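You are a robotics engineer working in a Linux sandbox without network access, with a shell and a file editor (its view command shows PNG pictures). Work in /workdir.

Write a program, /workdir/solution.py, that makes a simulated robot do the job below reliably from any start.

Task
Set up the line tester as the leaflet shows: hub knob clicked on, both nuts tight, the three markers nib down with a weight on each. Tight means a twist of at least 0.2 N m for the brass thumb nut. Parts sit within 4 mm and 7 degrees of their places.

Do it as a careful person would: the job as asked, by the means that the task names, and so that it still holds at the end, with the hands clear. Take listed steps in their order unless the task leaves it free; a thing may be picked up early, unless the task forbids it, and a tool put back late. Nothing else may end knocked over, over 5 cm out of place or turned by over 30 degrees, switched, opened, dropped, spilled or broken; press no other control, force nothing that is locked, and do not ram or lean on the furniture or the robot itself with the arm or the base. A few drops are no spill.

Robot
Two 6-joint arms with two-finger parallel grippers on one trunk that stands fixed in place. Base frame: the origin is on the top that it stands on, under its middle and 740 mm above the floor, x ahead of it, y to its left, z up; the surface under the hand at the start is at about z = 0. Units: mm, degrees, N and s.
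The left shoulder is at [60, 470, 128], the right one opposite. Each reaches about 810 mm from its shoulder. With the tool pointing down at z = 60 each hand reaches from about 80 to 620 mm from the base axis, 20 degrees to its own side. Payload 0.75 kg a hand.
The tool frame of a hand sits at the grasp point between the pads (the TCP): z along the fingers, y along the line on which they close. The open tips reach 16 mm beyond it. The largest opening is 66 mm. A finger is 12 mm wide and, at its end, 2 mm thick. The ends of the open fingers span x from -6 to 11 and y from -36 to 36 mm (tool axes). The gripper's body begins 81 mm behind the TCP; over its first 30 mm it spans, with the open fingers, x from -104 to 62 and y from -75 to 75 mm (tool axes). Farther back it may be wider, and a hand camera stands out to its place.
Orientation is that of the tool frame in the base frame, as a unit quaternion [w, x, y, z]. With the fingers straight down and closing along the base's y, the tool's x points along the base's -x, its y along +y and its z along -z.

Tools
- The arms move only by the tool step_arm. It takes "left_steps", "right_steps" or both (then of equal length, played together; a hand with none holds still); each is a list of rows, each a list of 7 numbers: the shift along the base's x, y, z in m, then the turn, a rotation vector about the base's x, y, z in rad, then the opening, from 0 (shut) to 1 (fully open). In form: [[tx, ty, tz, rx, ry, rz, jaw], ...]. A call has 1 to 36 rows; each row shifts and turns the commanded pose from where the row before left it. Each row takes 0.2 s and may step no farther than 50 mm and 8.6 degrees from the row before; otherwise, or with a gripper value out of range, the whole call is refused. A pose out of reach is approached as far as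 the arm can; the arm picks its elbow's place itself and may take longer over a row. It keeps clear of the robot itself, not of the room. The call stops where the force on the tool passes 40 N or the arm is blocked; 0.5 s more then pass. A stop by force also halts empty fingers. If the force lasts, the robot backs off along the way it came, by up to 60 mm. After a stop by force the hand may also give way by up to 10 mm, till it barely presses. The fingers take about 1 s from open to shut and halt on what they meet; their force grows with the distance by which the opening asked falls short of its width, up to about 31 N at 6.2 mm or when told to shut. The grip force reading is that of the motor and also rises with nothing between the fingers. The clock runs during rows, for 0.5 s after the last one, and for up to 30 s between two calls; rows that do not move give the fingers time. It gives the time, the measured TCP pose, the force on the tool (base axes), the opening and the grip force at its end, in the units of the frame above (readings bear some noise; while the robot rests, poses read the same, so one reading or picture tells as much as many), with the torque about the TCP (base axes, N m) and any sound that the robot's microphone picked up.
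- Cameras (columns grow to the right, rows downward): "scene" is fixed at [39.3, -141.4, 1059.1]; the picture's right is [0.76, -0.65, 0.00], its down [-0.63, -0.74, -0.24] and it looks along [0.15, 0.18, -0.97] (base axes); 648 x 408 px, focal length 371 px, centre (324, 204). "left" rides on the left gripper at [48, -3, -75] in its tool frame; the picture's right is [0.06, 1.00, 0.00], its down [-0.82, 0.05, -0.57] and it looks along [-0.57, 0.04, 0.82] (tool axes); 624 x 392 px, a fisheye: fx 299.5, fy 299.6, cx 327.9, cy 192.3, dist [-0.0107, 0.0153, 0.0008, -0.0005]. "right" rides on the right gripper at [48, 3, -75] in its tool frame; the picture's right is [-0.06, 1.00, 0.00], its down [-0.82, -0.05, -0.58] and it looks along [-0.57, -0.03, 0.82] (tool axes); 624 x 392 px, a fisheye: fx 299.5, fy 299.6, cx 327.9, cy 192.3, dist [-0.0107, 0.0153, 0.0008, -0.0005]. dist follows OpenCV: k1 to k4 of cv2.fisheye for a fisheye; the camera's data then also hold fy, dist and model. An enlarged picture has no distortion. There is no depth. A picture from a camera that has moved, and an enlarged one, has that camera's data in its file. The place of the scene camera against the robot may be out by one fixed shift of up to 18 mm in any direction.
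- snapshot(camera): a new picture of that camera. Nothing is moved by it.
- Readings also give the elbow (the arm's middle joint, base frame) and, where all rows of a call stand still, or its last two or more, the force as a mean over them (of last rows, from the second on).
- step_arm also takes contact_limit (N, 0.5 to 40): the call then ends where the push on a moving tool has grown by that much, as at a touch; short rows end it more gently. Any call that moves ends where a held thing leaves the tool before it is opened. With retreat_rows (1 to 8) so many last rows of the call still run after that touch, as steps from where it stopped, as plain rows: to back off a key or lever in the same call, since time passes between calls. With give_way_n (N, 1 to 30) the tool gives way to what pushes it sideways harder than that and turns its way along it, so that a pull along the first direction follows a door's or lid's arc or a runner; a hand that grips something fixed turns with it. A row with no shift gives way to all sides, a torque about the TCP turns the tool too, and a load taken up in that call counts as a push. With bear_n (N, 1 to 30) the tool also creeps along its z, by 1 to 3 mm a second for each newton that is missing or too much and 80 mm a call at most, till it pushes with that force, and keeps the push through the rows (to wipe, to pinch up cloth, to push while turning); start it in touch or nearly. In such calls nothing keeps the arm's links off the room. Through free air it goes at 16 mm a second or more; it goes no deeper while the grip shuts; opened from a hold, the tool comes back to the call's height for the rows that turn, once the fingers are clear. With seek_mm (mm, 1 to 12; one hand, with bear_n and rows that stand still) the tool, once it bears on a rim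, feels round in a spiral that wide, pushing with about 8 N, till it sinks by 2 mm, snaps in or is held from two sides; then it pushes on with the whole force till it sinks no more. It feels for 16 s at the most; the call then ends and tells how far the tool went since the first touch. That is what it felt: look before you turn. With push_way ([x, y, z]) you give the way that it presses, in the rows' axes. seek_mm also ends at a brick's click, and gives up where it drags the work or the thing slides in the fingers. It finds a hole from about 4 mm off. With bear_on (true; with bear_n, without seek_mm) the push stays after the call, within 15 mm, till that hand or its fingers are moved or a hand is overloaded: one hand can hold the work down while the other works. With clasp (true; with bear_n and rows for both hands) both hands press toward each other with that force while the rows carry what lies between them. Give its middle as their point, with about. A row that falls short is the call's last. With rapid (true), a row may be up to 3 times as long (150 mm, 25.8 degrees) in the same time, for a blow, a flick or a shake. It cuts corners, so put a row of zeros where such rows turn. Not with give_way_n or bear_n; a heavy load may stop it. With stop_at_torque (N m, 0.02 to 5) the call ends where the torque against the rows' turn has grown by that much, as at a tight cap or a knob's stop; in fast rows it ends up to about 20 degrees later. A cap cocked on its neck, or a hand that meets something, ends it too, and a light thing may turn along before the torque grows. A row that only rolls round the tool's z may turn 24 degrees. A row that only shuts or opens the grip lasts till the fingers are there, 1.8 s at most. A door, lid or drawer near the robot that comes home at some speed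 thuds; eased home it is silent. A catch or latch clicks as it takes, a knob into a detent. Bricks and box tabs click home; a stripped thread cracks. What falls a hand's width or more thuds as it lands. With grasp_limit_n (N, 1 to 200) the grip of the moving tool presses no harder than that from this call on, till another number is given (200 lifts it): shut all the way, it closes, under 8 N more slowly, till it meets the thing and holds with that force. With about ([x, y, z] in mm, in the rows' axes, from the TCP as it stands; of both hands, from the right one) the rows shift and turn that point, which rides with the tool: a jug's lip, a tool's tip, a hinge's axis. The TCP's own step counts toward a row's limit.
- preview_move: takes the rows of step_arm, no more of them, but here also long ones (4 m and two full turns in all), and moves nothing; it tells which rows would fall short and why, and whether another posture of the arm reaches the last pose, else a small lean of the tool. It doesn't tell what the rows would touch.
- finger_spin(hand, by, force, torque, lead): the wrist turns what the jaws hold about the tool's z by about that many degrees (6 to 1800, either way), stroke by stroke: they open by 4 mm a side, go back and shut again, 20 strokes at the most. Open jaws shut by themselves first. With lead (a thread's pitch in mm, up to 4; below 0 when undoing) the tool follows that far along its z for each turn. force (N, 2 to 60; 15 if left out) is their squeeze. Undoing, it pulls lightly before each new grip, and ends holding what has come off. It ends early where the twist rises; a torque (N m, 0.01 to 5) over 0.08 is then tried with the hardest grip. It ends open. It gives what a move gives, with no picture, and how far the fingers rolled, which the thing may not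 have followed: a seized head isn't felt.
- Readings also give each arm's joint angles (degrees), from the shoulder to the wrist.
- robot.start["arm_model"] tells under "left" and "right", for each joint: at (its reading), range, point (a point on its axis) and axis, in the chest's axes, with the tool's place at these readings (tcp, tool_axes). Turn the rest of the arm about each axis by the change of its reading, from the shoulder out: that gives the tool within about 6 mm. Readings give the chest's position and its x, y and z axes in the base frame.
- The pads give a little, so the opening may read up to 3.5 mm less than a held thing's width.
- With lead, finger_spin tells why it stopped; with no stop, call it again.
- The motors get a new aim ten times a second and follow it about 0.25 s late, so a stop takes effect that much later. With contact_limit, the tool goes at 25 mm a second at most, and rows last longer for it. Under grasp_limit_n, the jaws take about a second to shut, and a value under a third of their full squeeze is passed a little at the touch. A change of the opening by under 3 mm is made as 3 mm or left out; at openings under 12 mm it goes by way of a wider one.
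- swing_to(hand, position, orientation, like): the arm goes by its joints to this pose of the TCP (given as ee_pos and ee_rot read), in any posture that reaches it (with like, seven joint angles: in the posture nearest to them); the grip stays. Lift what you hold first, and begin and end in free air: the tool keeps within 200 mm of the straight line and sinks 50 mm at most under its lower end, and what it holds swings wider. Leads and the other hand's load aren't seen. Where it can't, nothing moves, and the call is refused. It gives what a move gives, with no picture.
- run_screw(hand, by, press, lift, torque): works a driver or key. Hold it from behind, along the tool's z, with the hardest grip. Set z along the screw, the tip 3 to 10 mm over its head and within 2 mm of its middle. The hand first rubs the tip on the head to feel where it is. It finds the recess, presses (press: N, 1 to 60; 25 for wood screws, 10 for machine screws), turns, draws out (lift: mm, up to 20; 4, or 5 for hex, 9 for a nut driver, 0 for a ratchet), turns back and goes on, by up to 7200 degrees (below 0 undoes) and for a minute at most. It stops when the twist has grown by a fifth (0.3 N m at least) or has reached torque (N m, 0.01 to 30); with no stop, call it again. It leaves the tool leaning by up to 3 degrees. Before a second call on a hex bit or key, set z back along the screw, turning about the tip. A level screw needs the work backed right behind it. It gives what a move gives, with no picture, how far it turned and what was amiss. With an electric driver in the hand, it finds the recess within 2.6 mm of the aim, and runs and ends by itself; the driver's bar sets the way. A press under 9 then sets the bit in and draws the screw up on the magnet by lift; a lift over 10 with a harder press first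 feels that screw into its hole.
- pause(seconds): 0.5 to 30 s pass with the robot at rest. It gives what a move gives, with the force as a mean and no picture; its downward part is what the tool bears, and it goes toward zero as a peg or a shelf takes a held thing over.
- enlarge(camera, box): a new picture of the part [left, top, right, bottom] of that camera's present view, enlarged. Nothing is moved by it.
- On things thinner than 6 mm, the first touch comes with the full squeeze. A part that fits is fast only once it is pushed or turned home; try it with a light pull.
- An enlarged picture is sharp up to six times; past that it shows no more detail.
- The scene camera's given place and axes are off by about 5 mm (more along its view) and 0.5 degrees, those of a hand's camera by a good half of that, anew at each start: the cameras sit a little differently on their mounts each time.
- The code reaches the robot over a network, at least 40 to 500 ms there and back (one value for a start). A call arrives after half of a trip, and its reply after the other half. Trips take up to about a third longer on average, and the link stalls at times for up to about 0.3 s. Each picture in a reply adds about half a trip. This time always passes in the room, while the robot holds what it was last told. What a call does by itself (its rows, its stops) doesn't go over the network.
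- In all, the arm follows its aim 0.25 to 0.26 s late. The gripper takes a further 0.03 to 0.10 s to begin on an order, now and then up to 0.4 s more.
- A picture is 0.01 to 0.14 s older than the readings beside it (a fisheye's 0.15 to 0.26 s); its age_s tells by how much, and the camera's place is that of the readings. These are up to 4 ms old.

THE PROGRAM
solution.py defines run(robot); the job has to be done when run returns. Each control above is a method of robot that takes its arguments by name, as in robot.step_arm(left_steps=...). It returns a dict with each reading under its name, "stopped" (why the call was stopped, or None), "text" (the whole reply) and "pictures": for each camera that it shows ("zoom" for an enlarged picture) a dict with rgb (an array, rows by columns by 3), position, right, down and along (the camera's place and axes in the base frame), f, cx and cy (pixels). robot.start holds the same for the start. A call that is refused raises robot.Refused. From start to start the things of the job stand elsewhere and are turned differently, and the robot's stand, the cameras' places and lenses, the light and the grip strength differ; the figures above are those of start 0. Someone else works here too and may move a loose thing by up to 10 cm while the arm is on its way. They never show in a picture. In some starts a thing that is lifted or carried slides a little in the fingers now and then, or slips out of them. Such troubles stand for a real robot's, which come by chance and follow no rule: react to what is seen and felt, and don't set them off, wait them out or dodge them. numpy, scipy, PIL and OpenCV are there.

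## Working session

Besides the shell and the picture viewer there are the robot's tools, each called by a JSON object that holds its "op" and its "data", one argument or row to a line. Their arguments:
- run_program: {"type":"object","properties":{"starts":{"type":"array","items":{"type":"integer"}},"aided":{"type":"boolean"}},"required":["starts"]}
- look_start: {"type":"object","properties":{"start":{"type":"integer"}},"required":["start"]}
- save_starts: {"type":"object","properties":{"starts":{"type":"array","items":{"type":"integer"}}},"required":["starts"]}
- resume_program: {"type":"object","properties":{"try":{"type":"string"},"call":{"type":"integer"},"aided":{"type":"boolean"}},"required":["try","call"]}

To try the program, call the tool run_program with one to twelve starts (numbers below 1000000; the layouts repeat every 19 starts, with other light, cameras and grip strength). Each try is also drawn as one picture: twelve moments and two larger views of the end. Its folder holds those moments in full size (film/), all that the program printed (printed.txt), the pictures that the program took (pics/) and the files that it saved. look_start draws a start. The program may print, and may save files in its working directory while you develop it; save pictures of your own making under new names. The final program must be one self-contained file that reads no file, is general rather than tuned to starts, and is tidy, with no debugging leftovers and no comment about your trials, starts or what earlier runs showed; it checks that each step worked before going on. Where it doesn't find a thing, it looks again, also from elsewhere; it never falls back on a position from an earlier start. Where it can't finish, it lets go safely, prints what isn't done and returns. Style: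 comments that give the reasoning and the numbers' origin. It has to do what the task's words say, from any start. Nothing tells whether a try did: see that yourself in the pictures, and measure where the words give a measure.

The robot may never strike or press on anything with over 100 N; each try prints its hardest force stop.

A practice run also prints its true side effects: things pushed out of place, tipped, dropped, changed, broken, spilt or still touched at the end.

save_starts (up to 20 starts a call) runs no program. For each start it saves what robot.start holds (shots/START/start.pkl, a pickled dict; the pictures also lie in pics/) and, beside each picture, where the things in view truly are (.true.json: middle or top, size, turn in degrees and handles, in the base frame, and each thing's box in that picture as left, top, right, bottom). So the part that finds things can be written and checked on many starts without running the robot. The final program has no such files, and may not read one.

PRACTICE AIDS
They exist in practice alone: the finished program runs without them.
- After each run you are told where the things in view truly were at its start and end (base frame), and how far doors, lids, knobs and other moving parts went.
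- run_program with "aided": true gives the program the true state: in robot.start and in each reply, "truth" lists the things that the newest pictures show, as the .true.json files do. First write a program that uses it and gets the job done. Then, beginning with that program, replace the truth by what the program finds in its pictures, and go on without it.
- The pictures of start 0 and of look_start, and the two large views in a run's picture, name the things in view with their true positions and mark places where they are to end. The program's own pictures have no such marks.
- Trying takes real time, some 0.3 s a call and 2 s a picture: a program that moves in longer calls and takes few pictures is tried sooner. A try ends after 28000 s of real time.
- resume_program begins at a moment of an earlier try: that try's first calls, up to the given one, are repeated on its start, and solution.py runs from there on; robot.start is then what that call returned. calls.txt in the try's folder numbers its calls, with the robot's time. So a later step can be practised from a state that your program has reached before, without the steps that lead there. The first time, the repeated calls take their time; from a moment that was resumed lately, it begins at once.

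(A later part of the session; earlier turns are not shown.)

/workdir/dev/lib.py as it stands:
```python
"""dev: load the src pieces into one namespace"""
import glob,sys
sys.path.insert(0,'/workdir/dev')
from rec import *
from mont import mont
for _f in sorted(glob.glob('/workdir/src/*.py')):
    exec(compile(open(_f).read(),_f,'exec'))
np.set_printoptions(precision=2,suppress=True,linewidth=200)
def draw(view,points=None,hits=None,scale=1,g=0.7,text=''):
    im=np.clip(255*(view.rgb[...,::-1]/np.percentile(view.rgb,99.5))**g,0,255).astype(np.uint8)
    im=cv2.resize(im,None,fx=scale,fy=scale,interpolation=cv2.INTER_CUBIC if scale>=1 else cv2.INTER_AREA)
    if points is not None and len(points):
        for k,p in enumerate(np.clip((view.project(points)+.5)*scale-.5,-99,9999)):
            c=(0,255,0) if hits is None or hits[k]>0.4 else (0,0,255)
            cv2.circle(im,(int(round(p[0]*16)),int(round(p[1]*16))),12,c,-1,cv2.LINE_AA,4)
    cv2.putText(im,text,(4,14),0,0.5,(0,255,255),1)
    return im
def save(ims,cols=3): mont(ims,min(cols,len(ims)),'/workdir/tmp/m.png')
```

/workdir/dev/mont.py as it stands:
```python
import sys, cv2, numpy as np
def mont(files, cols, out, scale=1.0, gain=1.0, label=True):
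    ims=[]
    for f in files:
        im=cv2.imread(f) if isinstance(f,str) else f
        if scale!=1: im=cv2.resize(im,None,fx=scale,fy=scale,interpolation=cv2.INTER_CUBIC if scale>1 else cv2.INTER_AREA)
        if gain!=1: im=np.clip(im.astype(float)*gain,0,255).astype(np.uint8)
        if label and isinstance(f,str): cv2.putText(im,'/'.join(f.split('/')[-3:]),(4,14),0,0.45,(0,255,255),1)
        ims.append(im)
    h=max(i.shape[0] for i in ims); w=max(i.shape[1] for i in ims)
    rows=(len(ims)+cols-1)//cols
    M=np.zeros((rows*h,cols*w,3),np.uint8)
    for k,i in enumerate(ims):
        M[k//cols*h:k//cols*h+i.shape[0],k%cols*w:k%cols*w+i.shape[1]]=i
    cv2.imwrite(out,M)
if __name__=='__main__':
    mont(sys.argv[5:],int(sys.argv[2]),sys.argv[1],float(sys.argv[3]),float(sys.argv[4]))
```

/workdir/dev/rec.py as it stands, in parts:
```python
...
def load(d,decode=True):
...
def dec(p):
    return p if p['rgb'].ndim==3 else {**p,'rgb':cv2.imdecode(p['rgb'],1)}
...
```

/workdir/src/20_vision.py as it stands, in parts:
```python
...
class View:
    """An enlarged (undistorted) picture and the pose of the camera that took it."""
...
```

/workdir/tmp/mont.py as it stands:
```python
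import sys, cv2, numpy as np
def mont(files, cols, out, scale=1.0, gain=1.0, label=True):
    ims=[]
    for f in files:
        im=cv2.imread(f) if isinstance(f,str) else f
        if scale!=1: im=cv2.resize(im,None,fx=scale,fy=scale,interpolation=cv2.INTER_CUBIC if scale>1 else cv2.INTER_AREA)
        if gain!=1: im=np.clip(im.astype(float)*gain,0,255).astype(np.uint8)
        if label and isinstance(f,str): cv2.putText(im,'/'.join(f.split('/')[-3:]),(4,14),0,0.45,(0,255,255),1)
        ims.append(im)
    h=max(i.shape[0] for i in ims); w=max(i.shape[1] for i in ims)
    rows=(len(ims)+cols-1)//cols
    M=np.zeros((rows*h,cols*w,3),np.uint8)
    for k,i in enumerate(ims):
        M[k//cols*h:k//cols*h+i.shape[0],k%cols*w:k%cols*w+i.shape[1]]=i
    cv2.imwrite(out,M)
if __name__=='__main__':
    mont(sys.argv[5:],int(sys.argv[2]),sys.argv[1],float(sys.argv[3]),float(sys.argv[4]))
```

```bash
cd /workdir; cat src/50_bench.py src/48_search.py
```

```text
# ---------------------------------------------------------------------------
# The bench: what stands where, and the ways of the hands over it.
# ---------------------------------------------------------------------------

class Bench:
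    def __init__(self, robot):
        self.robot = robot
        self.hands = [Hand(robot, side) for side in ('right', 'left')]
        self.lens = Lens(robot.start['pictures']['scene'])
        self.frame = None  # the tester's pose
        self.landmarks, self.holders, self.parts = [], [], []
        self.dots = collections.Counter()  # how often each hole's dot was seen in each colour
        self.chance = np.random.default_rng(0)  # so that a second search looks from other places
        # The top itself, the mast over the base frame's origin, and the arms' feet.
        self.furniture = [Body([Box((-300, -900, -200), (900, 900, 0))]), Body([Drum(52, 0, 60), Drum(35, 60, 700)])]
        self.furniture += [Body([Drum(108, 0, 25), Drum(70, 25, 150)], pose(hand.kinematics.shoulder * [1, 1, 0]))
                           for hand in self.hands]

    def things(self, but=None):
        return [body for body in self.landmarks + self.holders + self.parts if body is not but]

    def other(self, hand):
        return self.hands[hand is self.hands[0]]

    def gaps(self, points, room, obstacles):
        """The least distance from the points to each obstacle that is within 30 mm or so."""
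        gaps = [30.0]
        for body in obstacles:
            near = np.linalg.norm(points - body.centre, axis=1) < body.size + room + 30
            if near.any():
                gaps.append((body.distance(points[near]) - room[near]).min())
        return np.array(gaps)

    def clearance(self, hand, q):
        points, room = hand.skin(q, hand.width if hand.part else max(hand.jaw, hand.width))
        if hand.part:
            load = apply(hand.calibration.true_pose(q) @ hand.hold, surface(hand.part.kind))
            points, room = np.vstack([points, load]), np.r_[room, np.zeros(len(load))]
        other = self.other(hand)
        return self.gaps(points, room, self.things(hand.part) + self.furniture + [other.body(), *other.links()]).min()

    def raised(self, hand, q, level):
        """The posture with the tool lifted to that level, and drawn in as far as reach demands."""
        T = hand.calibration.true_pose(q)
        if T[2, 3] < level:
            inward = unit((hand.kinematics.shoulder - T[:3, 3]) * [1, 1, 0])
            for pull in range(0, 200, 15):
                lifted = hand.calibration.joints_for(pose(pull * inward + (level - T[2, 3]) * Z) @ T, q, 1)
                if hand.kinematics.room(lifted) > 2:
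                    return lifted
            return q - np.array([0, (level - T[2, 3]) / 400, 0, 0, 0, 0])
        return q

    def route(self, hand, goal):
        """The lowest way to a posture that keeps 20 mm from everything (less near its ends), and its shortfall."""
        ends = [(hand.calibration.true_pose(q)[:3, 3], self.clearance(hand, q)) for q in (hand.wanted, goal)]
        best = None
        for level in (0, 110, 150, 190, 230, 270, 320, 370):
            stops = [hand.wanted, self.raised(hand, hand.wanted, level), self.raised(hand, goal, level), goal]
            way = [q for a, b in zip(stops, stops[1:]) for q in hand.swing(a, b)] or [goal]
            short = 0
            for q in way:
                here = hand.calibration.true_pose(q)[:3, 3]
                wanted = min(20, *(gap - 2 + 0.1 * length(here - end) for end, gap in ends))
                short = max(short, wanted - self.clearance(hand, q))
                if best and short >= best[1]:
                    break
            else:
                best = way, short
            if short == 0:
                break
        return best

    def travel(self, hand, goal):
        hand.get_in_step()
        if goal[4] * hand.wanted[4] < 0:  # rows cannot be trusted through a straight wrist
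            this, that = (hand.REST, hand.LEVEL) if goal[4] < 0 else (hand.LEVEL, hand.REST)
            self.travel(hand, this)
            if not hand.swing_to(that):
                raise Trouble(f'the {hand.side} wrist does not bend over')
        way, short = self.route(hand, goal)
        if short > 10:
            raise Trouble(f'no free way for the {hand.side} arm')
        hand.trim = hand.trim / 2
        hand.follow(way, 3)

    def rest(self, hand):
        if length(hand.wanted - hand.REST) > 0.05:
            self.travel(hand, hand.REST)

    def register(self, view, doubt):
        """Moves a view to where the board and the base plate fit it. Returns the fit."""
        given, fits = view.T, []
        points, tangents = visible_edges(view, self.landmarks, self.holders + self.parts)
        if len(points) < 25:
            return None
        about, moves = doubt
        miss = np.sqrt(sum(np.mean(np.sum((view.project(apply(twist(move, about), points))
                                           - view.project(points)) ** 2, axis=1)) for move in moves))
        starts = search_turn(view, points, tangents, min(10, 3 * miss / view.f / DEG)) if miss > 6 else []
        screens = view.screens
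        for start in [np.eye(4), *starts]:
            motion = start
            for blur in (np.clip(2 * miss, 2.5, 7), 2):
                view.T, view.screens = inv(motion) @ given, [body.at(inv(motion) @ body.T) for body in screens]
                sight = (view, *visible_edges(view, self.landmarks, self.holders + self.parts, margin=1))
                fit = Fit([sight], 3 * moves, about, blur)
                motion = motion @ fit.motion
            surprise = length(np.linalg.solve(moves.T, difference(motion @ pose(about), pose(about)))) ** 2
            fits.append((fit, motion, surprise))
        # A shadow can pass for the board's edge, so a large correction needs many edges behind it.
        fit, motion, surprise = max(fits, key=lambda entry: entry[0].hits.sum() - entry[2] / 2)
        if fit.share < 0.4 or fit.hits.sum() < 20 + surprise:
            fit, motion = None, np.eye(4)
        view.T, view.screens = inv(motion) @ given, [body.at(inv(motion) @ body.T) for body in screens]
        return fit

    def locate(self, hand):
        """Learns from the tester in a wide picture where the hand truly is. Returns whether it could."""
        view = hand.picture(AHEAD, 0.95)
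        view.screens.append(self.other(hand).body())
        fit = self.register(view, (hand.T[:3, 3], hand.calibration.doubt(hand.q)))
        if fit:
            hand.calibration.learn(hand.q, view.T @ inv(hand.mount), (1 + 300 / fit.hits.sum()) * fit.spread)
        return fit is not None

    def find_tester(self, view):
        """Tries the board and the plate in every place within reach, facing the robot within 40 degrees."""
        edges = [line_ for body in (BOARD, PLATE) for line_ in body.shapes[0].edges(None, body.size / 16)]
        points, tangents = map(np.vstack, zip(*edges))
        maps = edge_maps(view, max(3, 11 * view.f / length(view.eye - 350 * X)))
        places = np.stack(np.meshgrid(np.arange(180, 560, 7), np.arange(-300, 300, 7), [0]), -1).reshape(-1, 1, 3)
        found = []
        for yaw in np.arange(-40, 40.1, 1.25) * DEG:
            score = edge_scores(view, maps, *view.normals(places + points @ rz(yaw).T, tangents @ rz(yaw).T)).mean(1)
            found.append((score.max(), pose(places[score.argmax(), 0], rz(yaw))))
        fits = []
        for _, frame in sorted(found, key=lambda entry: -entry[0])[:5]:
            sight = (view, *visible_edges(view, [BOARD.at(frame), PLATE.at(frame)], spacing=4))
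            fit = Fit([sight], freedom(np.eye(3) * 15, np.diag([0.7, 0.7, 2]) * DEG), frame[:3, 3], 3)
            moved = fit.motion @ frame
            fits.append((fit.share, pose(moved[:3, 3] * [1, 1, 0], rz(np.arctan2(moved[1, 0], moved[0, 0])))))
        share, self.frame = max(fits, key=lambda entry: entry[0])
        self.landmarks = [BOARD.at(self.frame), PLATE.at(self.frame)]
        self.holders = [body.at(self.frame) for body in HOLDERS + KEEP_OFF]
        return share

    def vantage(self, hand, point, distance, slopes, swerve=0):
        """A posture from which the camera sees a point clear of the fingers, at the first slope that allows it."""
        toward = point - hand.kinematics.shoulder
        heading = rz(np.arctan2(toward[1], toward[0]) + swerve * DEG)
        for slope in slopes:
            eye = point - distance * (heading @ ry((90 + slope) * DEG))[:, 2]
            axes = heading @ ry((103 + slope) * DEG)
            q = hand.calibration.joints_for(pose(eye - axes @ hand.mount[:3, 3], axes), rounds=1)
            if hand.kinematics.room(q) > 5 and self.clearance(hand, q) > 20:
                return q
        return None

    def tour(self, hand, side, distance):
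        """Seven postures that between them show one half of the bench best; the first is over the plate."""
        points = apply(self.frame, list(itertools.product(range(-280, 260, 25), range(0, side * 480, side * 25), [25])))
        spots = [(apply(self.frame, (-130, side * 110, 0)), 0)]
        spots += itertools.product(self.chance.choice(points, 30, replace=False), (-80, 0, 80))
        options = []
        for spot, swerve in spots:
            q = self.vantage(hand, spot, distance, (80, 68, 56), swerve)
            if q is not None:
                camera = hand.calibration.true_pose(q) @ hand.mount
                local = apply(inv(camera), points)
                seen = np.all(np.abs(local[:, :2] - AHEAD[:2] * local[:, 2:]) < (0.95, 0.29) * local[:, 2:], axis=1)
                for body in self.holders:
                    seen[seen] = ~body.hides(points[seen], camera[:3, 3], 8)
                options.append((q, seen))
        # Parts mostly lie on the board or next to it. Each further view of a place is worth a third.
        worth, stops = np.where(self.landmarks[0].distance(points) < 50, 1, 0.4), []
        for k in range(min(7, len(options))):
            q, seen = max(options, key=lambda option: worth @ option[1]) if k else options[0]
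            worth = np.where(seen, worth / 3, worth)
            stops.append(q)
        for k in range(1, len(stops)):
            stops[k:] = sorted(stops[k:], key=lambda q: length((q - stops[k - 1]) * [2, 2, 2, 1, 1, 1]))
        return stops

    def scene_views(self):
        whole = View(self.robot.snapshot(camera='scene')['pictures']['scene'])
        given = whole.T
        arms = whole.screens = [body for hand in self.hands for body in (hand.body(), *hand.links())]
        if not self.register(whole, (self.frame[:3, 3], any_way(8, 0.4))):
            return []
        views = []
        for spot in itertools.product((-20,), (-330, -110, 110, 330), (0,)):
            local = apply(inv(whole.T) @ self.frame, spot)
            middle, half = whole.project(apply(self.frame, spot)), 210 * whole.f / local[2] * np.array([1.59, 1])
            box = np.clip([middle - half, middle + half], 0, whole.size)
            if np.all(box[1] - box[0] > 30):
                view = View(self.robot.enlarge(camera='scene', box=box.astype(int).ravel().tolist())['pictures']['zoom'])
                view.T, view.screens = whole.T @ inv(given) @ view.T, arms
                views.append(view)
        fit = Fit([(view, *visible_edges(view, self.landmarks, self.holders + self.parts)) for view in views],
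                  any_way(4, 0.3), self.frame[:3, 3], 2.5)
        for view in views:
            view.T = inv(fit.motion) @ view.T
        return views

    def hand_views(self, hand, postures):
        """From each posture, three pictures side by side."""
        views, hand.jaw = [], OPEN
        for q in postures:
            self.travel(hand, q)
            if hand.mount is hand.given_mount:
                hand.find_own_fingers()
            self.locate(hand)
            views += [(hand.picture(AHEAD + x * X, 0.37), hand.q) for x in (-0.66, 0, 0.66)]
        for view, q in views:  # by now the arm is better known than it was at the first pictures
            T = hand.calibration.true_pose(q, hand.calibration.lasting_state())
            view.T, view.screens = T @ hand.mount, [hand.body().at(T)]
        return [view for view, _ in views]

    def heights(self, points, bodies):
        """The top of the highest of these level bodies under each point."""
        top = np.zeros(len(points))
        for body in bodies:
            for shape in body.solids:
                z = shape.hulls[0][:, 2].max()
                over = shape.distance(apply(inv(body.T), points) * [1, 1, 0] + (z - 0.1) * Z) < 0
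                top[over] = np.maximum(top[over], body.T[2, 3] + z)
        return top

    def is_borne(self, part):
        """Whether a part could rest so: on something, not in it, and propped up if it leans."""
        points = apply(part.T, surface(part.kind))
        if min(body.distance(points).min() for body in (self.furniture[0], self.landmarks[0], self.holders[-1])) < -3:
            return False
        gap = np.min([body.distance(points) for body in [self.furniture[0], *self.things(part)]], axis=0)
        touching = points[gap < 3, 2]
        return len(touching) > 0 and (np.ptp(touching) > 6 or not 0.12 < abs(part.T[2, 2]) < 0.99)

    def fit_resting(self, part, views, mm, blur):
        fit = fit_part(part, views, self.things(part), leeway(part, mm), blur)
        if 0.98 < abs(part.T[2, 2]) < 0.9999 and part.size < 40:  # small parts lean by 20 degrees or not at all
            upright = align(part.T[:3, 2], np.sign(part.T[2, 2]) * Z)
            part.T = twist(np.r_[0, 0, 0, rotvec(upright)], part.centre) @ part.T
            fit = fit_part(part, views, self.things(part), leeway(part, 2), 2)
        return fit

    def find_parts(self, views, kinds, seldom=False, near=None):
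        """What in the views may be a part of these kinds, the likeliest first."""
        middle, half = ((-20, 0), (280, 480)) if near is None else (apply(inv(self.frame), near), (36, 36))
        grid = np.stack(np.meshgrid(*(np.arange(m - h, m + h, CELL) for m, h in zip(middle, half)), indexing='ij'), -1)
        cells = apply(self.frame, np.insert(grid, 2, 0, axis=2).reshape(-1, 3))
        level = [part for part in self.parts if part.kind in FLAT]
        tops = cells + (self.heights(cells, self.landmarks + self.holders + level)[:, None] + 14) * Z
        shown = [view.shows(tops, self.things() + self.furniture[1:], border=12) for view in views]
        for view in views:
            view.explain(self.things())
        # Pictures from the same place tell the same, so a cell counts in the one it is most central in.
        off = [np.where(mask, np.abs(view.project(tops) / view.size - 0.5).max(1), 9) for view, mask in zip(views, shown)]
        for (a, view), (b, other) in itertools.permutations(enumerate(views), 2):
            if length(view.eye - other.eye) < 20:
                shown[a] &= off[a] <= off[b]
        free = np.all([body.distance(tops) > 12 for body in self.holders[len(HOLDERS):] + self.furniture[1:]], axis=0)
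        shown = [(mask & free).reshape(grid.shape[:2]) for mask in shown]
        cells[:, 2] = self.heights(cells, self.landmarks + level)
        facing = np.arctan2(self.frame[1, 0], self.frame[0, 0])
        stances = [kind.at(resting(kind, tilt * DEG, facing + 2 * np.pi * k / count, lift * Z)) for kind in kinds
                   for tilt, lift, count in [*kind.stances, *(kind.seldom if seldom else ())] for k in range(count)]
        found = []
        for guess, seen_in in likely_parts(views, stances, cells.reshape(*grid.shape[:2], 3), shown, 9 if near is None else 3):
            either_way = guess.kind is BRIDGE or abs(guess.T[2, 2]) < 0.3
            for part in [guess, end_for_end(guess)][:1 + either_way]:
                fit = self.fit_resting(part, seen_in, 4, 2.5)
                part.evidence = fit.evidence / len(seen_in) ** 0.5
                if part.evidence > 2 and self.is_borne(part):
                    found.append(part)
        return sorted(found, key=lambda part: -part.evidence)

    def admit(self, part):
        """Adds a part to the known ones, if one of its kind is missing and its place is free."""
        points = apply(part.T, surface(part.kind))
        if self.missing(part.kind) and all(other.distance(points).min() > -3 for other in self.parts):
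            self.parts.append(part)
        return part in self.parts

    def missing(self, kind):
        return kind.count - sum(part.kind is kind for part in self.parts)

    def survey(self):
        """Finds all loose parts anew, with all three cameras."""
        views = []
        for hand, side in zip(self.hands, (-1, 1)):
            self.rest(self.other(hand))
            views += self.hand_views(hand, self.tour(hand, side, 335))
        self.rest(self.hands[1])
        views += self.scene_views()
        for view, y in itertools.product(views, HOLES):
            dot = apply(self.frame, circle(2, PLATE_TOP + 0.5, 8, (DOT_X, y))[0])
            if view.shows(dot, self.things(), 1).all():
                self.dots[y, view.colour(dot)] += 1
        self.parts = [part for part in self.parts if part.mounted]
        self.identify(views)

    def identify(self, views):
        """Large parts first: what is found no longer distracts from the rest, hence the repeats."""
        looks = 12
        for kinds, seldom in ((FLAT, False), (FLAT, True), (SMALL, False), (SMALL, False), (SMALL, True)):
            kinds = [kind for kind in kinds if self.missing(kind)]
            suspects = self.find_parts(views, kinds, seldom) if kinds else []
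            while looks > 0 and (admitted := [part for part in suspects if self.admit(part)]):
                suspects = [part for part in suspects if all(length(part.centre - new.centre) > 12 for new in admitted)]
                # Chance likenesses reach an evidence of about 10; which end is which shows only from near.
                for part in admitted:
                    if part.evidence < 14 or abs(part.T[2, 2]) < 0.99:
                        self.inspect(part)
                        looks -= 1

    def close_views(self, hand, part):
        """Pictures of a part from three sides, as far apart as the arm can manage."""
        views, ways = [], []
        postures = [self.vantage(hand, part.centre, 190 + part.size, slopes, swerve)
                    for slopes in ((52, 64), (78, 90)) for swerve in range(-105, 106, 35)]
        eyes = [(q, (hand.calibration.true_pose(q) @ hand.mount)[:3, 3]) for q in postures if q is not None]
        eyes = [(q, unit(eye - part.centre)) for q, eye in eyes
                if not any(body.hides(part.centre[None], eye, 3)[0] for body in self.things(part)[1:])]
        for _ in range(min(3, len(eyes))):
            q, way = max(eyes, key=lambda eye: min([angle(eye[1], way) for way in ways] or [abs(eye[1] @ part.T[:3, 2])]))
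            ways.append(way)
            self.travel(hand, q)
            views.append(hand.look(part.centre, 60 + part.size))
        return views

    def inspect(self, part):
        """Looks closely at a doubtful part, and puts in its place what is truly there, if anything."""
        hand = min(self.hands, key=lambda hand: length(hand.kinematics.shoulder - part.centre))
        self.rest(self.other(hand))
        views = self.close_views(hand, part)
        if views:
            self.parts.remove(part)
            kinds = [kind for kind in (FLAT if part.kind in FLAT else SMALL) if self.missing(kind)]
            any(self.admit(found) for found in self.find_parts(views, kinds, True, part.centre) if found.evidence > 14)
# ---------------------------------------------------------------------------
# Finding parts: every kind is tried in every stance on every 3 mm of the bench, in all pictures
# at once; the best places are then fitted.
# ---------------------------------------------------------------------------

CELL = 3


@functools.lru_cache(None)
def outlines(kind):
    """48 edge points and tangents all round a part, seen from 0, 10, ... 180 degrees off its axis."""
    table = np.zeros((19, 2, 48, 3))
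    for k in range(19):
        axes = ry(k * 10 * DEG * (kind is not BRIDGE))
        points, tangents = kind.edges(kind.middle + 500 * axes[:, 2], 0.003)
        down, right, _ = ((points - kind.middle) @ axes).T
        order = np.argsort(np.arctan2(down + right, down - right))
        boldness = np.cumsum(np.linalg.norm(tangents[order], axis=1))
        pick = order[np.searchsorted(boldness, (np.arange(48) + 0.5) / 48 * boldness[-1])]
        table[k] = points[pick] - kind.middle, tangents[pick]
    return table


def resting(kind, tilt, heading, point=(0, 0, 0)):
    """The pose of a part that rests with its middle over a point of a level surface."""
    T = pose(axes=rz(heading) @ ry(tilt)) @ pose(-kind.middle)
    return pose(point - apply(T, kind.corners)[:, 2].min() * Z) @ T


def stance_scores(view, parts, cells, shown):
    """How well each of the parts, moved from the origin to each cell, fits the picture's edges."""
    scale = view.f / np.median((cells[shown] - view.eye) @ view.T[:3, 2])
    maps = edge_maps(view, max(2, 0.8 * CELL * scale))
    # Print and folds have edges everywhere, so only what stands out from its surroundings counts.
    maps -= cv2.GaussianBlur(maps.mean(0), (0, 0), 8 * scale)
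    maps = np.pad(maps * 100, ((0, 0), (250, 250), (250, 250))).astype(np.int8)
    strides = np.array([1, maps.shape[2]])
    own, centres = np.array([part.T[:3, :3].T for part in parts]), np.array([part.centre for part in parts])
    tables = np.array([outlines(part.kind) for part in parts])
    turned = np.array([part.kind is not BRIDGE for part in parts])[:, None, None]
    scores = np.zeros((*shown.shape, len(parts)), np.float32)
    for i, j in itertools.product(range(0, shown.shape[0], 12), range(0, shown.shape[1], 12)):
        tile = np.s_[i:i + 12, j:j + 12]  # within these 36 mm a part looks the same
        spots = cells[tile][shown[tile]]
        if len(spots):
            middle = spots.mean(0)
            sight = unit(view.eye - middle - centres)
            across = unit(np.cross(own[:, 2], sight))
            axes = np.where(turned, np.stack([np.cross(across, own[:, 2]), across, own[:, 2]], 1), own)
            off_axis = np.round(np.arccos((sight * own[:, 2]).sum(1)) / (10 * DEG)).astype(int)
            edges = tables[np.arange(len(parts)), off_axis] @ axes[:, None]
            pixels, normals = view.normals(edges[:, 0] + centres[:, None] + middle, edges[:, 1])
            offsets = np.round(pixels - view.project(middle + centres)[:, None]).astype(int) @ strides
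            offsets += direction(normals) * maps[0].size
            starts = (np.round(view.project(spots[:, None] + centres)).astype(int) + 250) @ strides
            sides = maps.take(offsets.T[:, None] + starts, mode='clip').reshape(4, 12, *starts.shape).sum(1, np.int16)
            # The roots favour a part that shows on all four sides over one long edge that fits well.
            scores[tile][shown[tile]] = np.sqrt(np.maximum(sides, 0)).mean(0) ** 2 / 1200
    return scores


def likely_parts(views, parts, cells, shown, apart):
    """The best few places for each kind and tilt among parts, each with the views that show it."""
    scores = sum(stance_scores(view, parts, cells, mask) for view, mask in zip(views, shown) if mask.any())
    scores /= np.sum(shown, axis=0)[..., None] + 0.5
    groups = [(part.kind, round(part.T[2, 2], 2)) for part in parts]
    for group in dict.fromkeys(groups):
        index = np.flatnonzero([each == group for each in groups])
        best = scores[..., index].max(2)
        peaks = np.argwhere((best == ndimage.maximum_filter(best, 2 * apart // CELL + 1)) & (best > 0.1))
        left = 1 + 3 * group[0].count
        for i, j in sorted(peaks, key=lambda peak: -best[tuple(peak)])[:60]:
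            seen_in = [view for view, mask in zip(views, shown) if mask[i, j]]
            part = parts[index[scores[i, j, index].argmax()]]
            part = part.at(pose(cells[i, j]) @ part.T)
            if has_colour(part, seen_in):
                yield part, seen_in
                left -= 1
            if not left:
                break


def end_for_end(part):
    return part.at(part.T @ twist(np.r_[0, 0, 0, np.pi * (Z if part.kind is BRIDGE else X)], part.middle))


def has_colour(part, views):
    corners = part.solids[0].hulls[0]
    points = apply(part.T, 0.7 * corners + 0.3 * corners.mean(0))
    return 2 * sum(view.colour(points) == part.colour for view in views) >= len(views)


def fit_part(part, views, others, moves, blur):
    """Moves a part onto its edges in the pictures. Its outline changes as it turns, hence twice."""
    for width in (blur, min(blur, 2)):
        sights = [(view, *visible_edges(view, [part], others, spacing=5, margin=0.7)) for view in views]
        fit = Fit(sights, moves, part.centre, width, 0.4 * (len(views) > 1))
        part.T = fit.motion @ part.T
    return fit


def refit(part, view, others, moves):
    """Fits a part in one close-up: from where it is believed to be, else from the best of many starts."""
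    believed, about = part.T, part.centre
    points, tangents = visible_edges(view, [part], others, spacing=12)
    fits = [(0, fit_part(part, [view], others, moves, 3), part.T)]
    if fits[0][1].share < 0.8 and len(points):
        # Half of the starts only shift the part, since that is the likelier error.
        amounts = np.random.default_rng(0).normal(size=(3000, len(moves)))
        amounts[::2, 3:] = 0
        motions, surprise = amounts @ moves, 0.004 * (amounts ** 2).sum(1)
        moved = points + motions[:, None, :3] + np.cross(motions[:, None, 3:], points - about)
        scores = edge_scores(view, edge_maps(view, 4), view.project(moved), view.normals(points, tangents)[1])
        for k in np.argsort(surprise - np.average(scores, 1, np.linalg.norm(tangents, axis=1)))[:4]:
            part.T = twist(motions[k], about) @ believed
            fits.append((0.02 + surprise[k], fit_part(part, [view], others, moves, 3), part.T))
    _, fit, part.T = max(fits, key=lambda entry: entry[1].share - entry[0])
    return fit


def leeway(part, mm):
    """How a resting part may differ from where it is believed to be."""
    axis = part.T[:3, 2]
    if abs(axis[2]) < 0.05:
        turns = [8 * Z, 0.5 * np.cross(axis, Z)]
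    elif abs(axis[2]) < 0.997:
        turns = [*(7 * part.T[:3, :2].T)]
    else:
        turns = [*(part.T[:3, :2].T * (1.5 if part.kind in MARKERS.values() else 0.2))]
    return freedom([mm * X, mm * Y, 1.3 * Z], np.array(turns + [2 * Z] * (part.kind is BRIDGE)) * DEG)
```

```bash
cd /workdir; cat dev/instr.py dev/ed.py dev/fits.py; ls runs/011_start11 runs/011_start11/film; tail -8 runs/011_start11/calls.txt | cut -c1-250
```

```text
"""dev only: logging wrappers + checkpoints"""
import sys; sys.path.insert(0,'/workdir/dev')
from lib import *
import lib, mytrace as tr, os, re
log,wrap=tr.log,tr.wrap
S=np.array([1,1,1,1/DEG,1/DEG,1/DEG]); G={}
def f(v): return '['+' '.join('%.1f'%x for x in v)+']'
def tilt(T): return angle(T[:3,2],Z)/DEG
def vs_truth(part):
    B=G['bench']; off=np.array([359,-30 if B.frame[1,3]<20 else 70,0]); c=apply(inv(B.frame),part.centre)+off
    m=[(length(c-t['centre']),i,t) for i,t in enumerate(G.get('truth') or []) if part.name.split()[-1] in t['name']]
    s='%s rig%s t%.1f'%(part.name,f(c-off),tilt(part.T))
    if m and min(m)[0]<150: t=min(m)[2]; s+=' (err%s true t%d)'%(f(c-t['centre']),t['tilt'])
    return s
def brief(ps): return '; '.join('%s %s t%d e%d'%(p.name.split()[-1][:4],str(np.round(apply(inv(G['bench'].frame),p.centre)).astype(int).tolist()).replace(' ',''),tilt(p.T)+.5,p.evidence) for p in ps)
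def extra(text): return ' | '.join(l for l in text.split('\n') if l and not re.match(r'(time|left_|right_|chest|\w+ joints allow)',l))[:400]
def install(robot):
    rb=tr.Tr.rb=Rec(robot); put=rb._put
    def _put(name,k,r,dt):
        if isinstance(r,dict):
            if r.get('pictures'): G['truth']=r.get('truth')
            if name in('step_arm','finger_spin','swing_to') and extra(r['text']): log('   TEXT',name,extra(r['text']))
        elif isinstance(r,str): log('   ',name,r[:200])
        put(name,k,r,dt)
    rb._put=_put
    if G.get('done'): return rb
    G['done']=1
    wrap(Bench,'__init__',lambda r,b,s,*a: G.update(bench=s))
    def reg(r,b,s,v,d): log('   reg',r and (round(r.share,2),r.count),f(apply(v.T@inv(b),d[0])-d[0]),f(difference(v.T,b)[3:]/DEG))
    wrap(Bench,'register',reg,lambda s,v,d:v.T)
    wrap(Bench,'route',lambda r,b,s,h,g: r[1]>0 and log('   route',h.side,len(r[0]),'short',round(r[1],1)))
    wrap(Hand,'follow',lambda r,b,s,*a,**k: tr.Tr.rb.note('ctl',(s.side,s.wanted,s.heading,s.trim,s.q)))
    wrap(Hand,'approach',lambda r,b,s,*a,**k: log('     appr',f(r*S)))
    wrap(Hand,'glide',lambda r,b,s,T,*a,**k: log('     glide',f(difference(s.T,T)*S),'F',f(r[s.side+'_wrist_force'])))
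    wrap(Hand,'set_jaw',lambda r,b,s,o: log('     jaw',o,s.width,r[s.side+'_grip_force']))
    wrap(Hand,'find_own_fingers',lambda r,b,s: log('   fingers',r,f(difference(inv(s.given_mount)@s.mount,np.eye(4))*S)))
    def vi(r,b,s,p): s.call=tr.Tr.rb.n
    wrap(View,'__init__',vi)
    wrap(Bench,'find_tester',lambda r,b,s,v: log('tester',round(r,2),f(s.frame[:3,3])))
    def fp(r,b,s,views,kinds,seldom=False,near=None):
        if views is not G.get('views'): G['views']=views; tr.Tr.rb.note('survey',(s.frame,[(v.call,v.T,[(b.size,b.T) for b in v.screens]) for v in views],near,[(p.name,p.T,p.mounted) for p in s.parts[:b]]))
        log('  found',len(r),brief(r[:4]) if near is not None or len(kinds)<3 else '')
    wrap(Bench,'identify',lambda r,b,s,v: log('PARTS',brief([p for p in s.parts if not p.mounted]),'| missing',[k.name for k in FLAT+SMALL if s.missing(k)]))
    wrap(Bench,'inspect',None,lambda s,p: log(' inspect',brief([p])))
    wrap(Bench,'find_parts',fp,lambda s,*a,**k:len(s.parts))
    fit0=lib.refit
    def fitp(part,view,*a,**k):
        r=fit0(part,view,*a,**k); G['fit']=(r,[view],part.T); return r
    lib.refit=fitp
    wrap(Fitter,'watch_card',lambda r,b,s,h,*a,**k: log('  watch',keep('w',h.part),'w',h.width,'moved',f(h.hold[:3,3]-b[:3,3]),f(difference(h.hold,b)[3:]/DEG),vs_truth(h.part)),lambda s,h,*a,**k:h.hold)
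    wrap(Fitter,'lower',lambda r,b,s,h,t,d,p: log('  lower',r,f(apply(h.T,p)-apply(t,p)),'calls',tr.Tr.rb.n-b),lambda *a:tr.Tr.rb.n)
    wrap(Job,'mount',lambda r,b,s,st: (log('MOUNTED',st.kind.name),checkpoint(s,str(s.steps.index(st)+1))),lambda s,st: log('STEP',s.steps.index(st)+1,st.kind.name))
    def keep(tag,part):
        r,views,T=G['fit']; v=views[-1]; p,t=visible_edges(v,[part.at(T)],G['bench'].things(part),5,.7); tr.Tr.rb.note('fit',(v.call,v.T,p,t,tag)); return '%.2f/%d'%(r.share,r.count)
    wrap(Fitter,'measure',lambda r,b,s,h,p,*a,**k: log('  measure',keep('m',p),'moved',f(p.centre-b),vs_truth(p)),lambda s,h,p,*a,**k:p.centre)
    wrap(Fitter,'measure_hold',lambda r,b,s,h,*a,**k: log('  hold',keep('h',h.part),'w',h.width,'moved',f(apply(h.hold@inv(b),PAD)-PAD),f(difference(h.hold,b)[3:]/DEG),vs_truth(h.part)),lambda s,h,*a,**k:h.hold)
    def leg(r,b,s,p,seat,*a,**k):
        log(' leg',p.name,'cost %.1f'%r[0],*([r[1].side,'alpha %d'%(angle(r[2][:3,2],-Z)/DEG+.5),'tool tilt %d'%(180.5-tilt(r[3])),'seat' if r[4] is seat else 'via %s t%d'%(f(apply(inv(s.bench.frame),r[4][:3,3])),tilt(r[4]))] if len(r)>1 else []))
    wrap(Planner,'first_leg',leg)
    wrap(Fitter,'put',lambda r,b,s,h,*a,**k: log('  put','tool tilt %d'%(180.5-tilt(h.T)),'q',np.round(h.q/DEG).astype(int)))
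    wrap(Trouble,'__init__',lambda r,b,s,*a: log('TROUBLE',*a))
    return rb
NAMES={k.name:k for k in FLAT+SMALL}
class P(pickle.Pickler):
    def persistent_id(s,o):
        if isinstance(o,Rec): return 'robot'
        if isinstance(o,Kind) and o.kind is o: return o.name
class U(pickle.Unpickler):
    def persistent_load(s,k): return tr.Tr.rb if k=='robot' else NAMES[k]
def checkpoint(job,tag):
    with open('ck_%s.pkl'%tag,'wb') as fh: P(fh).dump(job)
    log('CHECKPOINT',tag)
def restore(path):
    job=U(open(path,'rb')).load(); G['bench']=job.bench
    for p in job.bench.parts:
        for k,v in p.kind.__dict__.items():
            if k not in('T','mounted','evidence'): setattr(p,k,v)
    return job
"""dev: tiny patch helper"""
import glob
def sub(tag,*pairs):
    p=glob.glob('/workdir/src/%s*'%tag)[0] if '/' not in tag else '/workdir/'+tag; s=open(p).read()
    for a,b in zip(pairs[::2],pairs[1::2]):
        assert s.count(a)==1,(s.count(a),a); s=s.replace(a,b)
    open(p,'w').write(s)
def func(tag,name,new):
    """replace a def (or class) by name"""
    import ast
    p=glob.glob('/workdir/src/%s*'%tag)[0]; s=open(p).read(); body=ast.parse(s).body
    for part in name.split('.'):
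        n=[x for x in body if getattr(x,'name',None)==part]; assert len(n)==1,name; n=n[0]; body=n.body
    L=s.split('\n'); a=min([n.lineno]+[d.lineno for d in n.decorator_list])
    L[a-1:n.end_lineno+(0 if new else 1 if '.' in name else 2)]=new.strip('\n').split('\n') if new else []
    open(p,'w').write('\n'.join(L))
"""fits.py RUNDIR cols scale call... : pictures (with logged fits) -> tmp/m.png"""
import sys; sys.path.insert(0,'/workdir/dev')
from lib import *
import os; os.system('rm -f /workdir/tmp/m.png'); d=sys.argv[1]; d=d if '/' in d else glob.glob('/workdir/runs/'+d+'*')[0]
L=load(d,False); calls=[e for e in L if e[0]!='note']; fits={e[2][0]:e[2] for e in L if e[0]=='note' and e[1]=='fit'}; ims=[]
for c in map(int,sys.argv[4:]):
    while not calls[c][2]['pictures']: c-=1
    v=View(dec(list(calls[c][2]['pictures'].values())[0])); p=h=None
    if c in fits and len(fits[c][2]):
        _,v.T,p,t,tag=fits[c]; h=Fit([(v,p,t)],any_way(.001,.0001),v.eye,.8).hits
    ims.append(draw(v,p,h,scale=float(sys.argv[3]),text=str(c)))
save(ims,int(sys.argv[2]))
runs/011_start11:
calls.txt
ck_0.pkl
ck_1.pkl
ck_2.pkl
ck_3.pkl
ck_4.pkl
ck_5.pkl
ck_6.pkl
film
film.png
log.pkl
pics
printed.txt
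solution.py
trace.txt

runs/011_start11/film:
00_0s.png
01_29s.png
02_52s.png
03_79s.png
04_105s.png
05_131s.png
06_184s.png
07_244s.png
08_312s.png
09_390s.png
10_488s.png
11_603s.png
250 585.3 s step_arm
251 586.8 s step_arm
252 594.6 s step_arm
253 594.8 s enlarge
254 597.5 s step_arm
255 599.2 s step_arm
256 600.5 s step_arm
257 602.8 s step_arm
```

View /workdir/runs/011_start11/film/11_603s.png

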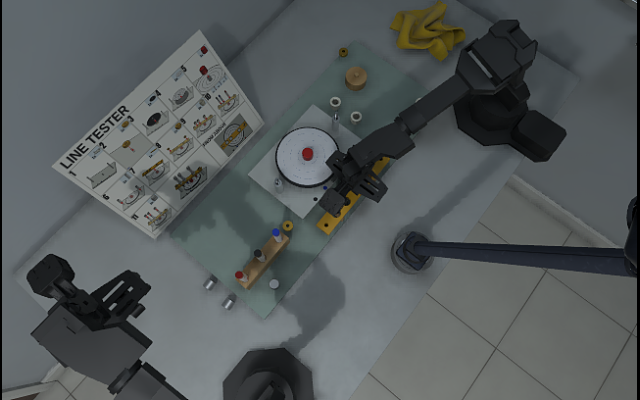

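```bash
cd /workdir; cat dev/lib.py dev/rec.py dev/mytrace.py; python - <<'E'
import sys; sys.path.insert(0,'/workdir/dev')
from lib import *
L=load('runs/011_start11',False); calls=[e for e in L if e[0]!='note']
for c in calls[-3:]: print(c[0], c[2]['text'] if isinstance(c[2],dict) else c[2]); print(np.round(np.array(c[1]['right_steps'])*1000,1))
E
```

```text
"""dev: load the src pieces into one namespace"""
import glob,sys
sys.path.insert(0,'/workdir/dev')
from rec import *
from mont import mont
for _f in sorted(glob.glob('/workdir/src/*.py')):
    exec(compile(open(_f).read(),_f,'exec'))
np.set_printoptions(precision=2,suppress=True,linewidth=200)
def draw(view,points=None,hits=None,scale=1,g=0.7,text=''):
    im=np.clip(255*(view.rgb[...,::-1]/np.percentile(view.rgb,99.5))**g,0,255).astype(np.uint8)
    im=cv2.resize(im,None,fx=scale,fy=scale,interpolation=cv2.INTER_CUBIC if scale>=1 else cv2.INTER_AREA)
    if points is not None and len(points):
        for k,p in enumerate(np.clip((view.project(points)+.5)*scale-.5,-99,9999)):
            c=(0,255,0) if hits is None or hits[k]>0.4 else (0,0,255)
            cv2.circle(im,(int(round(p[0]*16)),int(round(p[1]*16))),12,c,-1,cv2.LINE_AA,4)
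    cv2.putText(im,text,(4,14),0,0.5,(0,255,255),1)
    return im
def save(ims,cols=3): mont(ims,min(cols,len(ims)),'/workdir/tmp/m.png')
"""dev only: records every call and reply into log.pkl (stream of pickles)"""
import pickle, time, cv2, numpy as np
class Rec:
    def __init__(s, robot):
        s._r=robot; s.Refused=robot.Refused; s.start=robot.start; s._f=open('log.pkl','wb'); s.n=0
        s._put('start',{},robot.start,0)
    def _put(s,name,k,r,dt):
        if isinstance(r,dict):
            r=dict(r); r['pictures']={c:{**p,'rgb':cv2.imencode('.png',np.ascontiguousarray(p['rgb']),[cv2.IMWRITE_PNG_COMPRESSION,1])[1]} for c,p in r.get('pictures',{}).items()}
        pickle.dump((name,k,r,dt),s._f); s._f.flush()
    def note(s,tag,obj):
        pickle.dump(('note',tag,obj,0),s._f); s._f.flush()
    def __getattr__(s,name):
        fn=getattr(s._r,name)
        def f(**k):
            t=time.time()
            try: r=fn(**k)
            except s.Refused as e:
                s.n+=1; s._put(name,k,'REFUSED '+str(e),0); raise
            s.n+=1; s._put(name,k,r,time.time()-t); return r
        return f
def load(d,decode=True):
    out=[]
    with open(d+'/log.pkl','rb') as f:
        while True:
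            try: e=pickle.load(f)
            except (EOFError,pickle.UnpicklingError): break
            if decode and e[0]!='note' and isinstance(e[2],dict):
                for p in e[2]['pictures'].values(): p['rgb']=cv2.imdecode(p['rgb'],1)
            out.append(e)
    return out
def dec(p):
    return p if p['rgb'].ndim==3 else {**p,'rgb':cv2.imdecode(p['rgb'],1)}
def last(k=1):
    import glob
    return sorted(glob.glob('/workdir/runs/*'))[-k]
def rundir(n):
    import glob
    return glob.glob('/workdir/runs/%03d_*'%int(n))[0]
"""dev only: instruments the program from outside"""
import time, functools, pickle, numpy as np
class Tr:
    f=None; rb=None; t0=time.time(); depth=0
def log(*a):
    if Tr.f is None: Tr.f=open('trace.txt','w')
    print('%4d %4d'%(Tr.rb.n if Tr.rb else 0,time.time()-Tr.t0),' '*Tr.depth,*a,file=Tr.f,flush=True)
def wrap(cls,name,after=None,before=None):
    fn=getattr(cls,name)
    @functools.wraps(fn)
    def w(*a,**k):
        b=before(*a,**k) if before else None
        r=fn(*a,**k)
        if after: after(r,b,*a,**k)
        return r
    setattr(cls,name,w)
step_arm time: 599.2
left_ee_pos: [331.4, 468.1, 315.1]
left_ee_rot: [0.055, 0.0, 0.998, -0.001]
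left_wrist_force: [4.4, 0.2, 2.3]
left_ft_torque: [-0.04, -0.27, -0.02]
left_grip_width: 29.6
left_grip_force: 0.1
left_joint angles: [0.3, -18.5, 0.0, 92.6, 0.1, 99.7, 0.2]
left_elbow: [21.0, 470.1, 431.0]
right_ee_pos: [213.8, -35.1, 34.0]
right_ee_rot: [-0.021, -0.691, 0.722, 0.005]
right_wrist_force: [0.3, 1.9, 3.5]
right_ft_torque: [-0.3, 0.01, 0.01]
right_grip_width: 50.0
right_grip_force: 0.0
right_joint angles: [69.8, 28.8, 0.0, 86.6, 1.7, 66.5, -18.4]
right_elbow: [127.9, -285.0, 361.9]
right joints allow a turn about the tool's z of: [190.0, -150.0]
chest position: [-0.1, -0.2, 127.9]
chest axes: [[1.0, 0.0, 0.0], [0.0, 1.0, 0.0], [0.0, 0.0, 1.0]]
[[  0.4  -0.   -3.3  -0.5   0.6  -1.2 757.6]
 [  0.1   0.   -6.8  -0.1  -0.2  -0.6 757.6]
 [  0.1   0.   -6.8  -0.1  -0.2  -0.6 757.6]
 [  0.    0.   -2.8  -0.   -0.1  -0.2 757.6]
 [  0.    0.    0.    0.    0.    0.  757.6]]
step_arm time: 600.5
left_ee_pos: [331.4, 468.1, 315.1]
left_ee_rot: [0.055, 0.0, 0.998, -0.001]
left_wrist_force: [4.7, -0.2, 2.1]
left_mean force: [4.88, -0.37, 2.16]
left_ft_torque: [-0.01, -0.26, 0.02]
left_grip_width: 29.6
left_grip_force: 0.1
left_joint angles: [0.3, -18.5, 0.0, 92.6, 0.1, 99.7, 0.2]
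left_elbow: [21.0, 470.1, 431.0]
right_ee_pos: [213.5, -35.1, 33.6]
right_ee_rot: [-0.021, -0.691, 0.722, 0.007]
right_wrist_force: [0.5, 2.3, 5.2]
right_mean force: [0.71, 2.07, 4.33]
right_ft_torque: [-0.29, -0.05, -0.02]
right_grip_width: 39.7
right_grip_force: 27.1
right_joint angles: [69.8, 28.8, 0.0, 86.7, 1.8, 66.4, -18.4]
right_elbow: [127.9, -285.0, 361.9]
right joints allow a turn about the tool's z of: [190.0, -150.0]
chest position: [-0.1, -0.2, 127.9]
chest axes: [[1.0, 0.0, 0.0], [0.0, 1.0, 0.0], [0.0, 0.0, 1.0]]
[[0. 0. 0. 0. 0. 0. 0.]
 [0. 0. 0. 0. 0. 0. 0.]]
step_arm time: 602.8
left_ee_pos: [331.4, 468.1, 315.0]
left_ee_rot: [0.055, 0.0, 0.998, -0.001]
left_wrist_force: [-1.5, 0.3, -1.6]
left_ft_torque: [0.0, -0.14, 0.01]
left_grip_width: 29.6
left_grip_force: 0.1
left_joint angles: [0.3, -18.5, 0.0, 92.6, 0.1, 99.7, 0.2]
left_elbow: [21.0, 470.1, 431.0]
right_ee_pos: [212.6, -36.6, 63.9]
right_ee_rot: [-0.026, -0.692, 0.722, 0.004]
right_wrist_force: [-1.8, -4.4, -1.7]
right_ft_torque: [0.24, -0.07, -0.02]
right_grip_width: 0.0
right_grip_force: 21.0
right_joint angles: [69.8, 26.7, 0.0, 84.0, 1.8, 72.0, -18.4]
right_elbow: [124.9, -294.1, 369.0]
right joints allow a turn about the tool's z of: [190.0, -150.0]
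chest position: [-0.1, -0.2, 127.9]
chest axes: [[1.0, 0.0, 0.0], [0.0, 1.0, 0.0], [0.0, 0.0, 1.0]]
stopped in row 7 (right hand): the held thing left the tool; the commanded pose is now the measured one
[[ 0.9  2.6 13.8 19.8 -7.1  0.4  0. ]
 [ 0.1  0.4  7.3  2.6 -0.7  0.5  0. ]
 [-0.2 -0.2  8.7  0.1  0.3  0.7  0. ]
 [-0.2 -0.2  8.7  0.1  0.2  0.7  0. ]
 [-0.1 -0.2  6.4  0.1  0.2  0.6  0. ]
 [-0.  -0.1  2.3  0.   0.1  0.2  0. ]
 [ 0.   0.   0.   0.   0.   0.   0. ]
 [ 0.   0.   0.   0.   0.   0.   0. ]
 [ 0.   0.   0.   0.   0.   0.   0. ]]
```

```bash
cd /workdir; cat > dev/crop.py <<'E'
"""crop.py RUN frac scale call... : centre crops -> tmp/m.png"""
import sys; sys.path.insert(0,'/workdir/dev')
from lib import *
d=glob.glob('/workdir/runs/'+sys.argv[1])[0]; calls=[e for e in load(d,False) if e[0]!='note']; ims=[]
for c in map(int,sys.argv[4:]):
    while not calls[c][2]['pictures']: c-=1
    v=View(dec(list(calls[c][2]['pictures'].values())[0])); h,w=v.rgb.shape[:2]; a=int(h*(1-float(sys.argv[2]))/2); b=int(w*(1-float(sys.argv[2]))/2); v.rgb=v.rgb[a:h-a,b:w-b]
    ims.append(draw(v,scale=float(sys.argv[3]),text=str(c)))
save(ims,4 if len(ims)!=6 else 3)
E
python dev/crop.py 011_start2 0.3 2 110 112 114
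```

```text
(no output)
```

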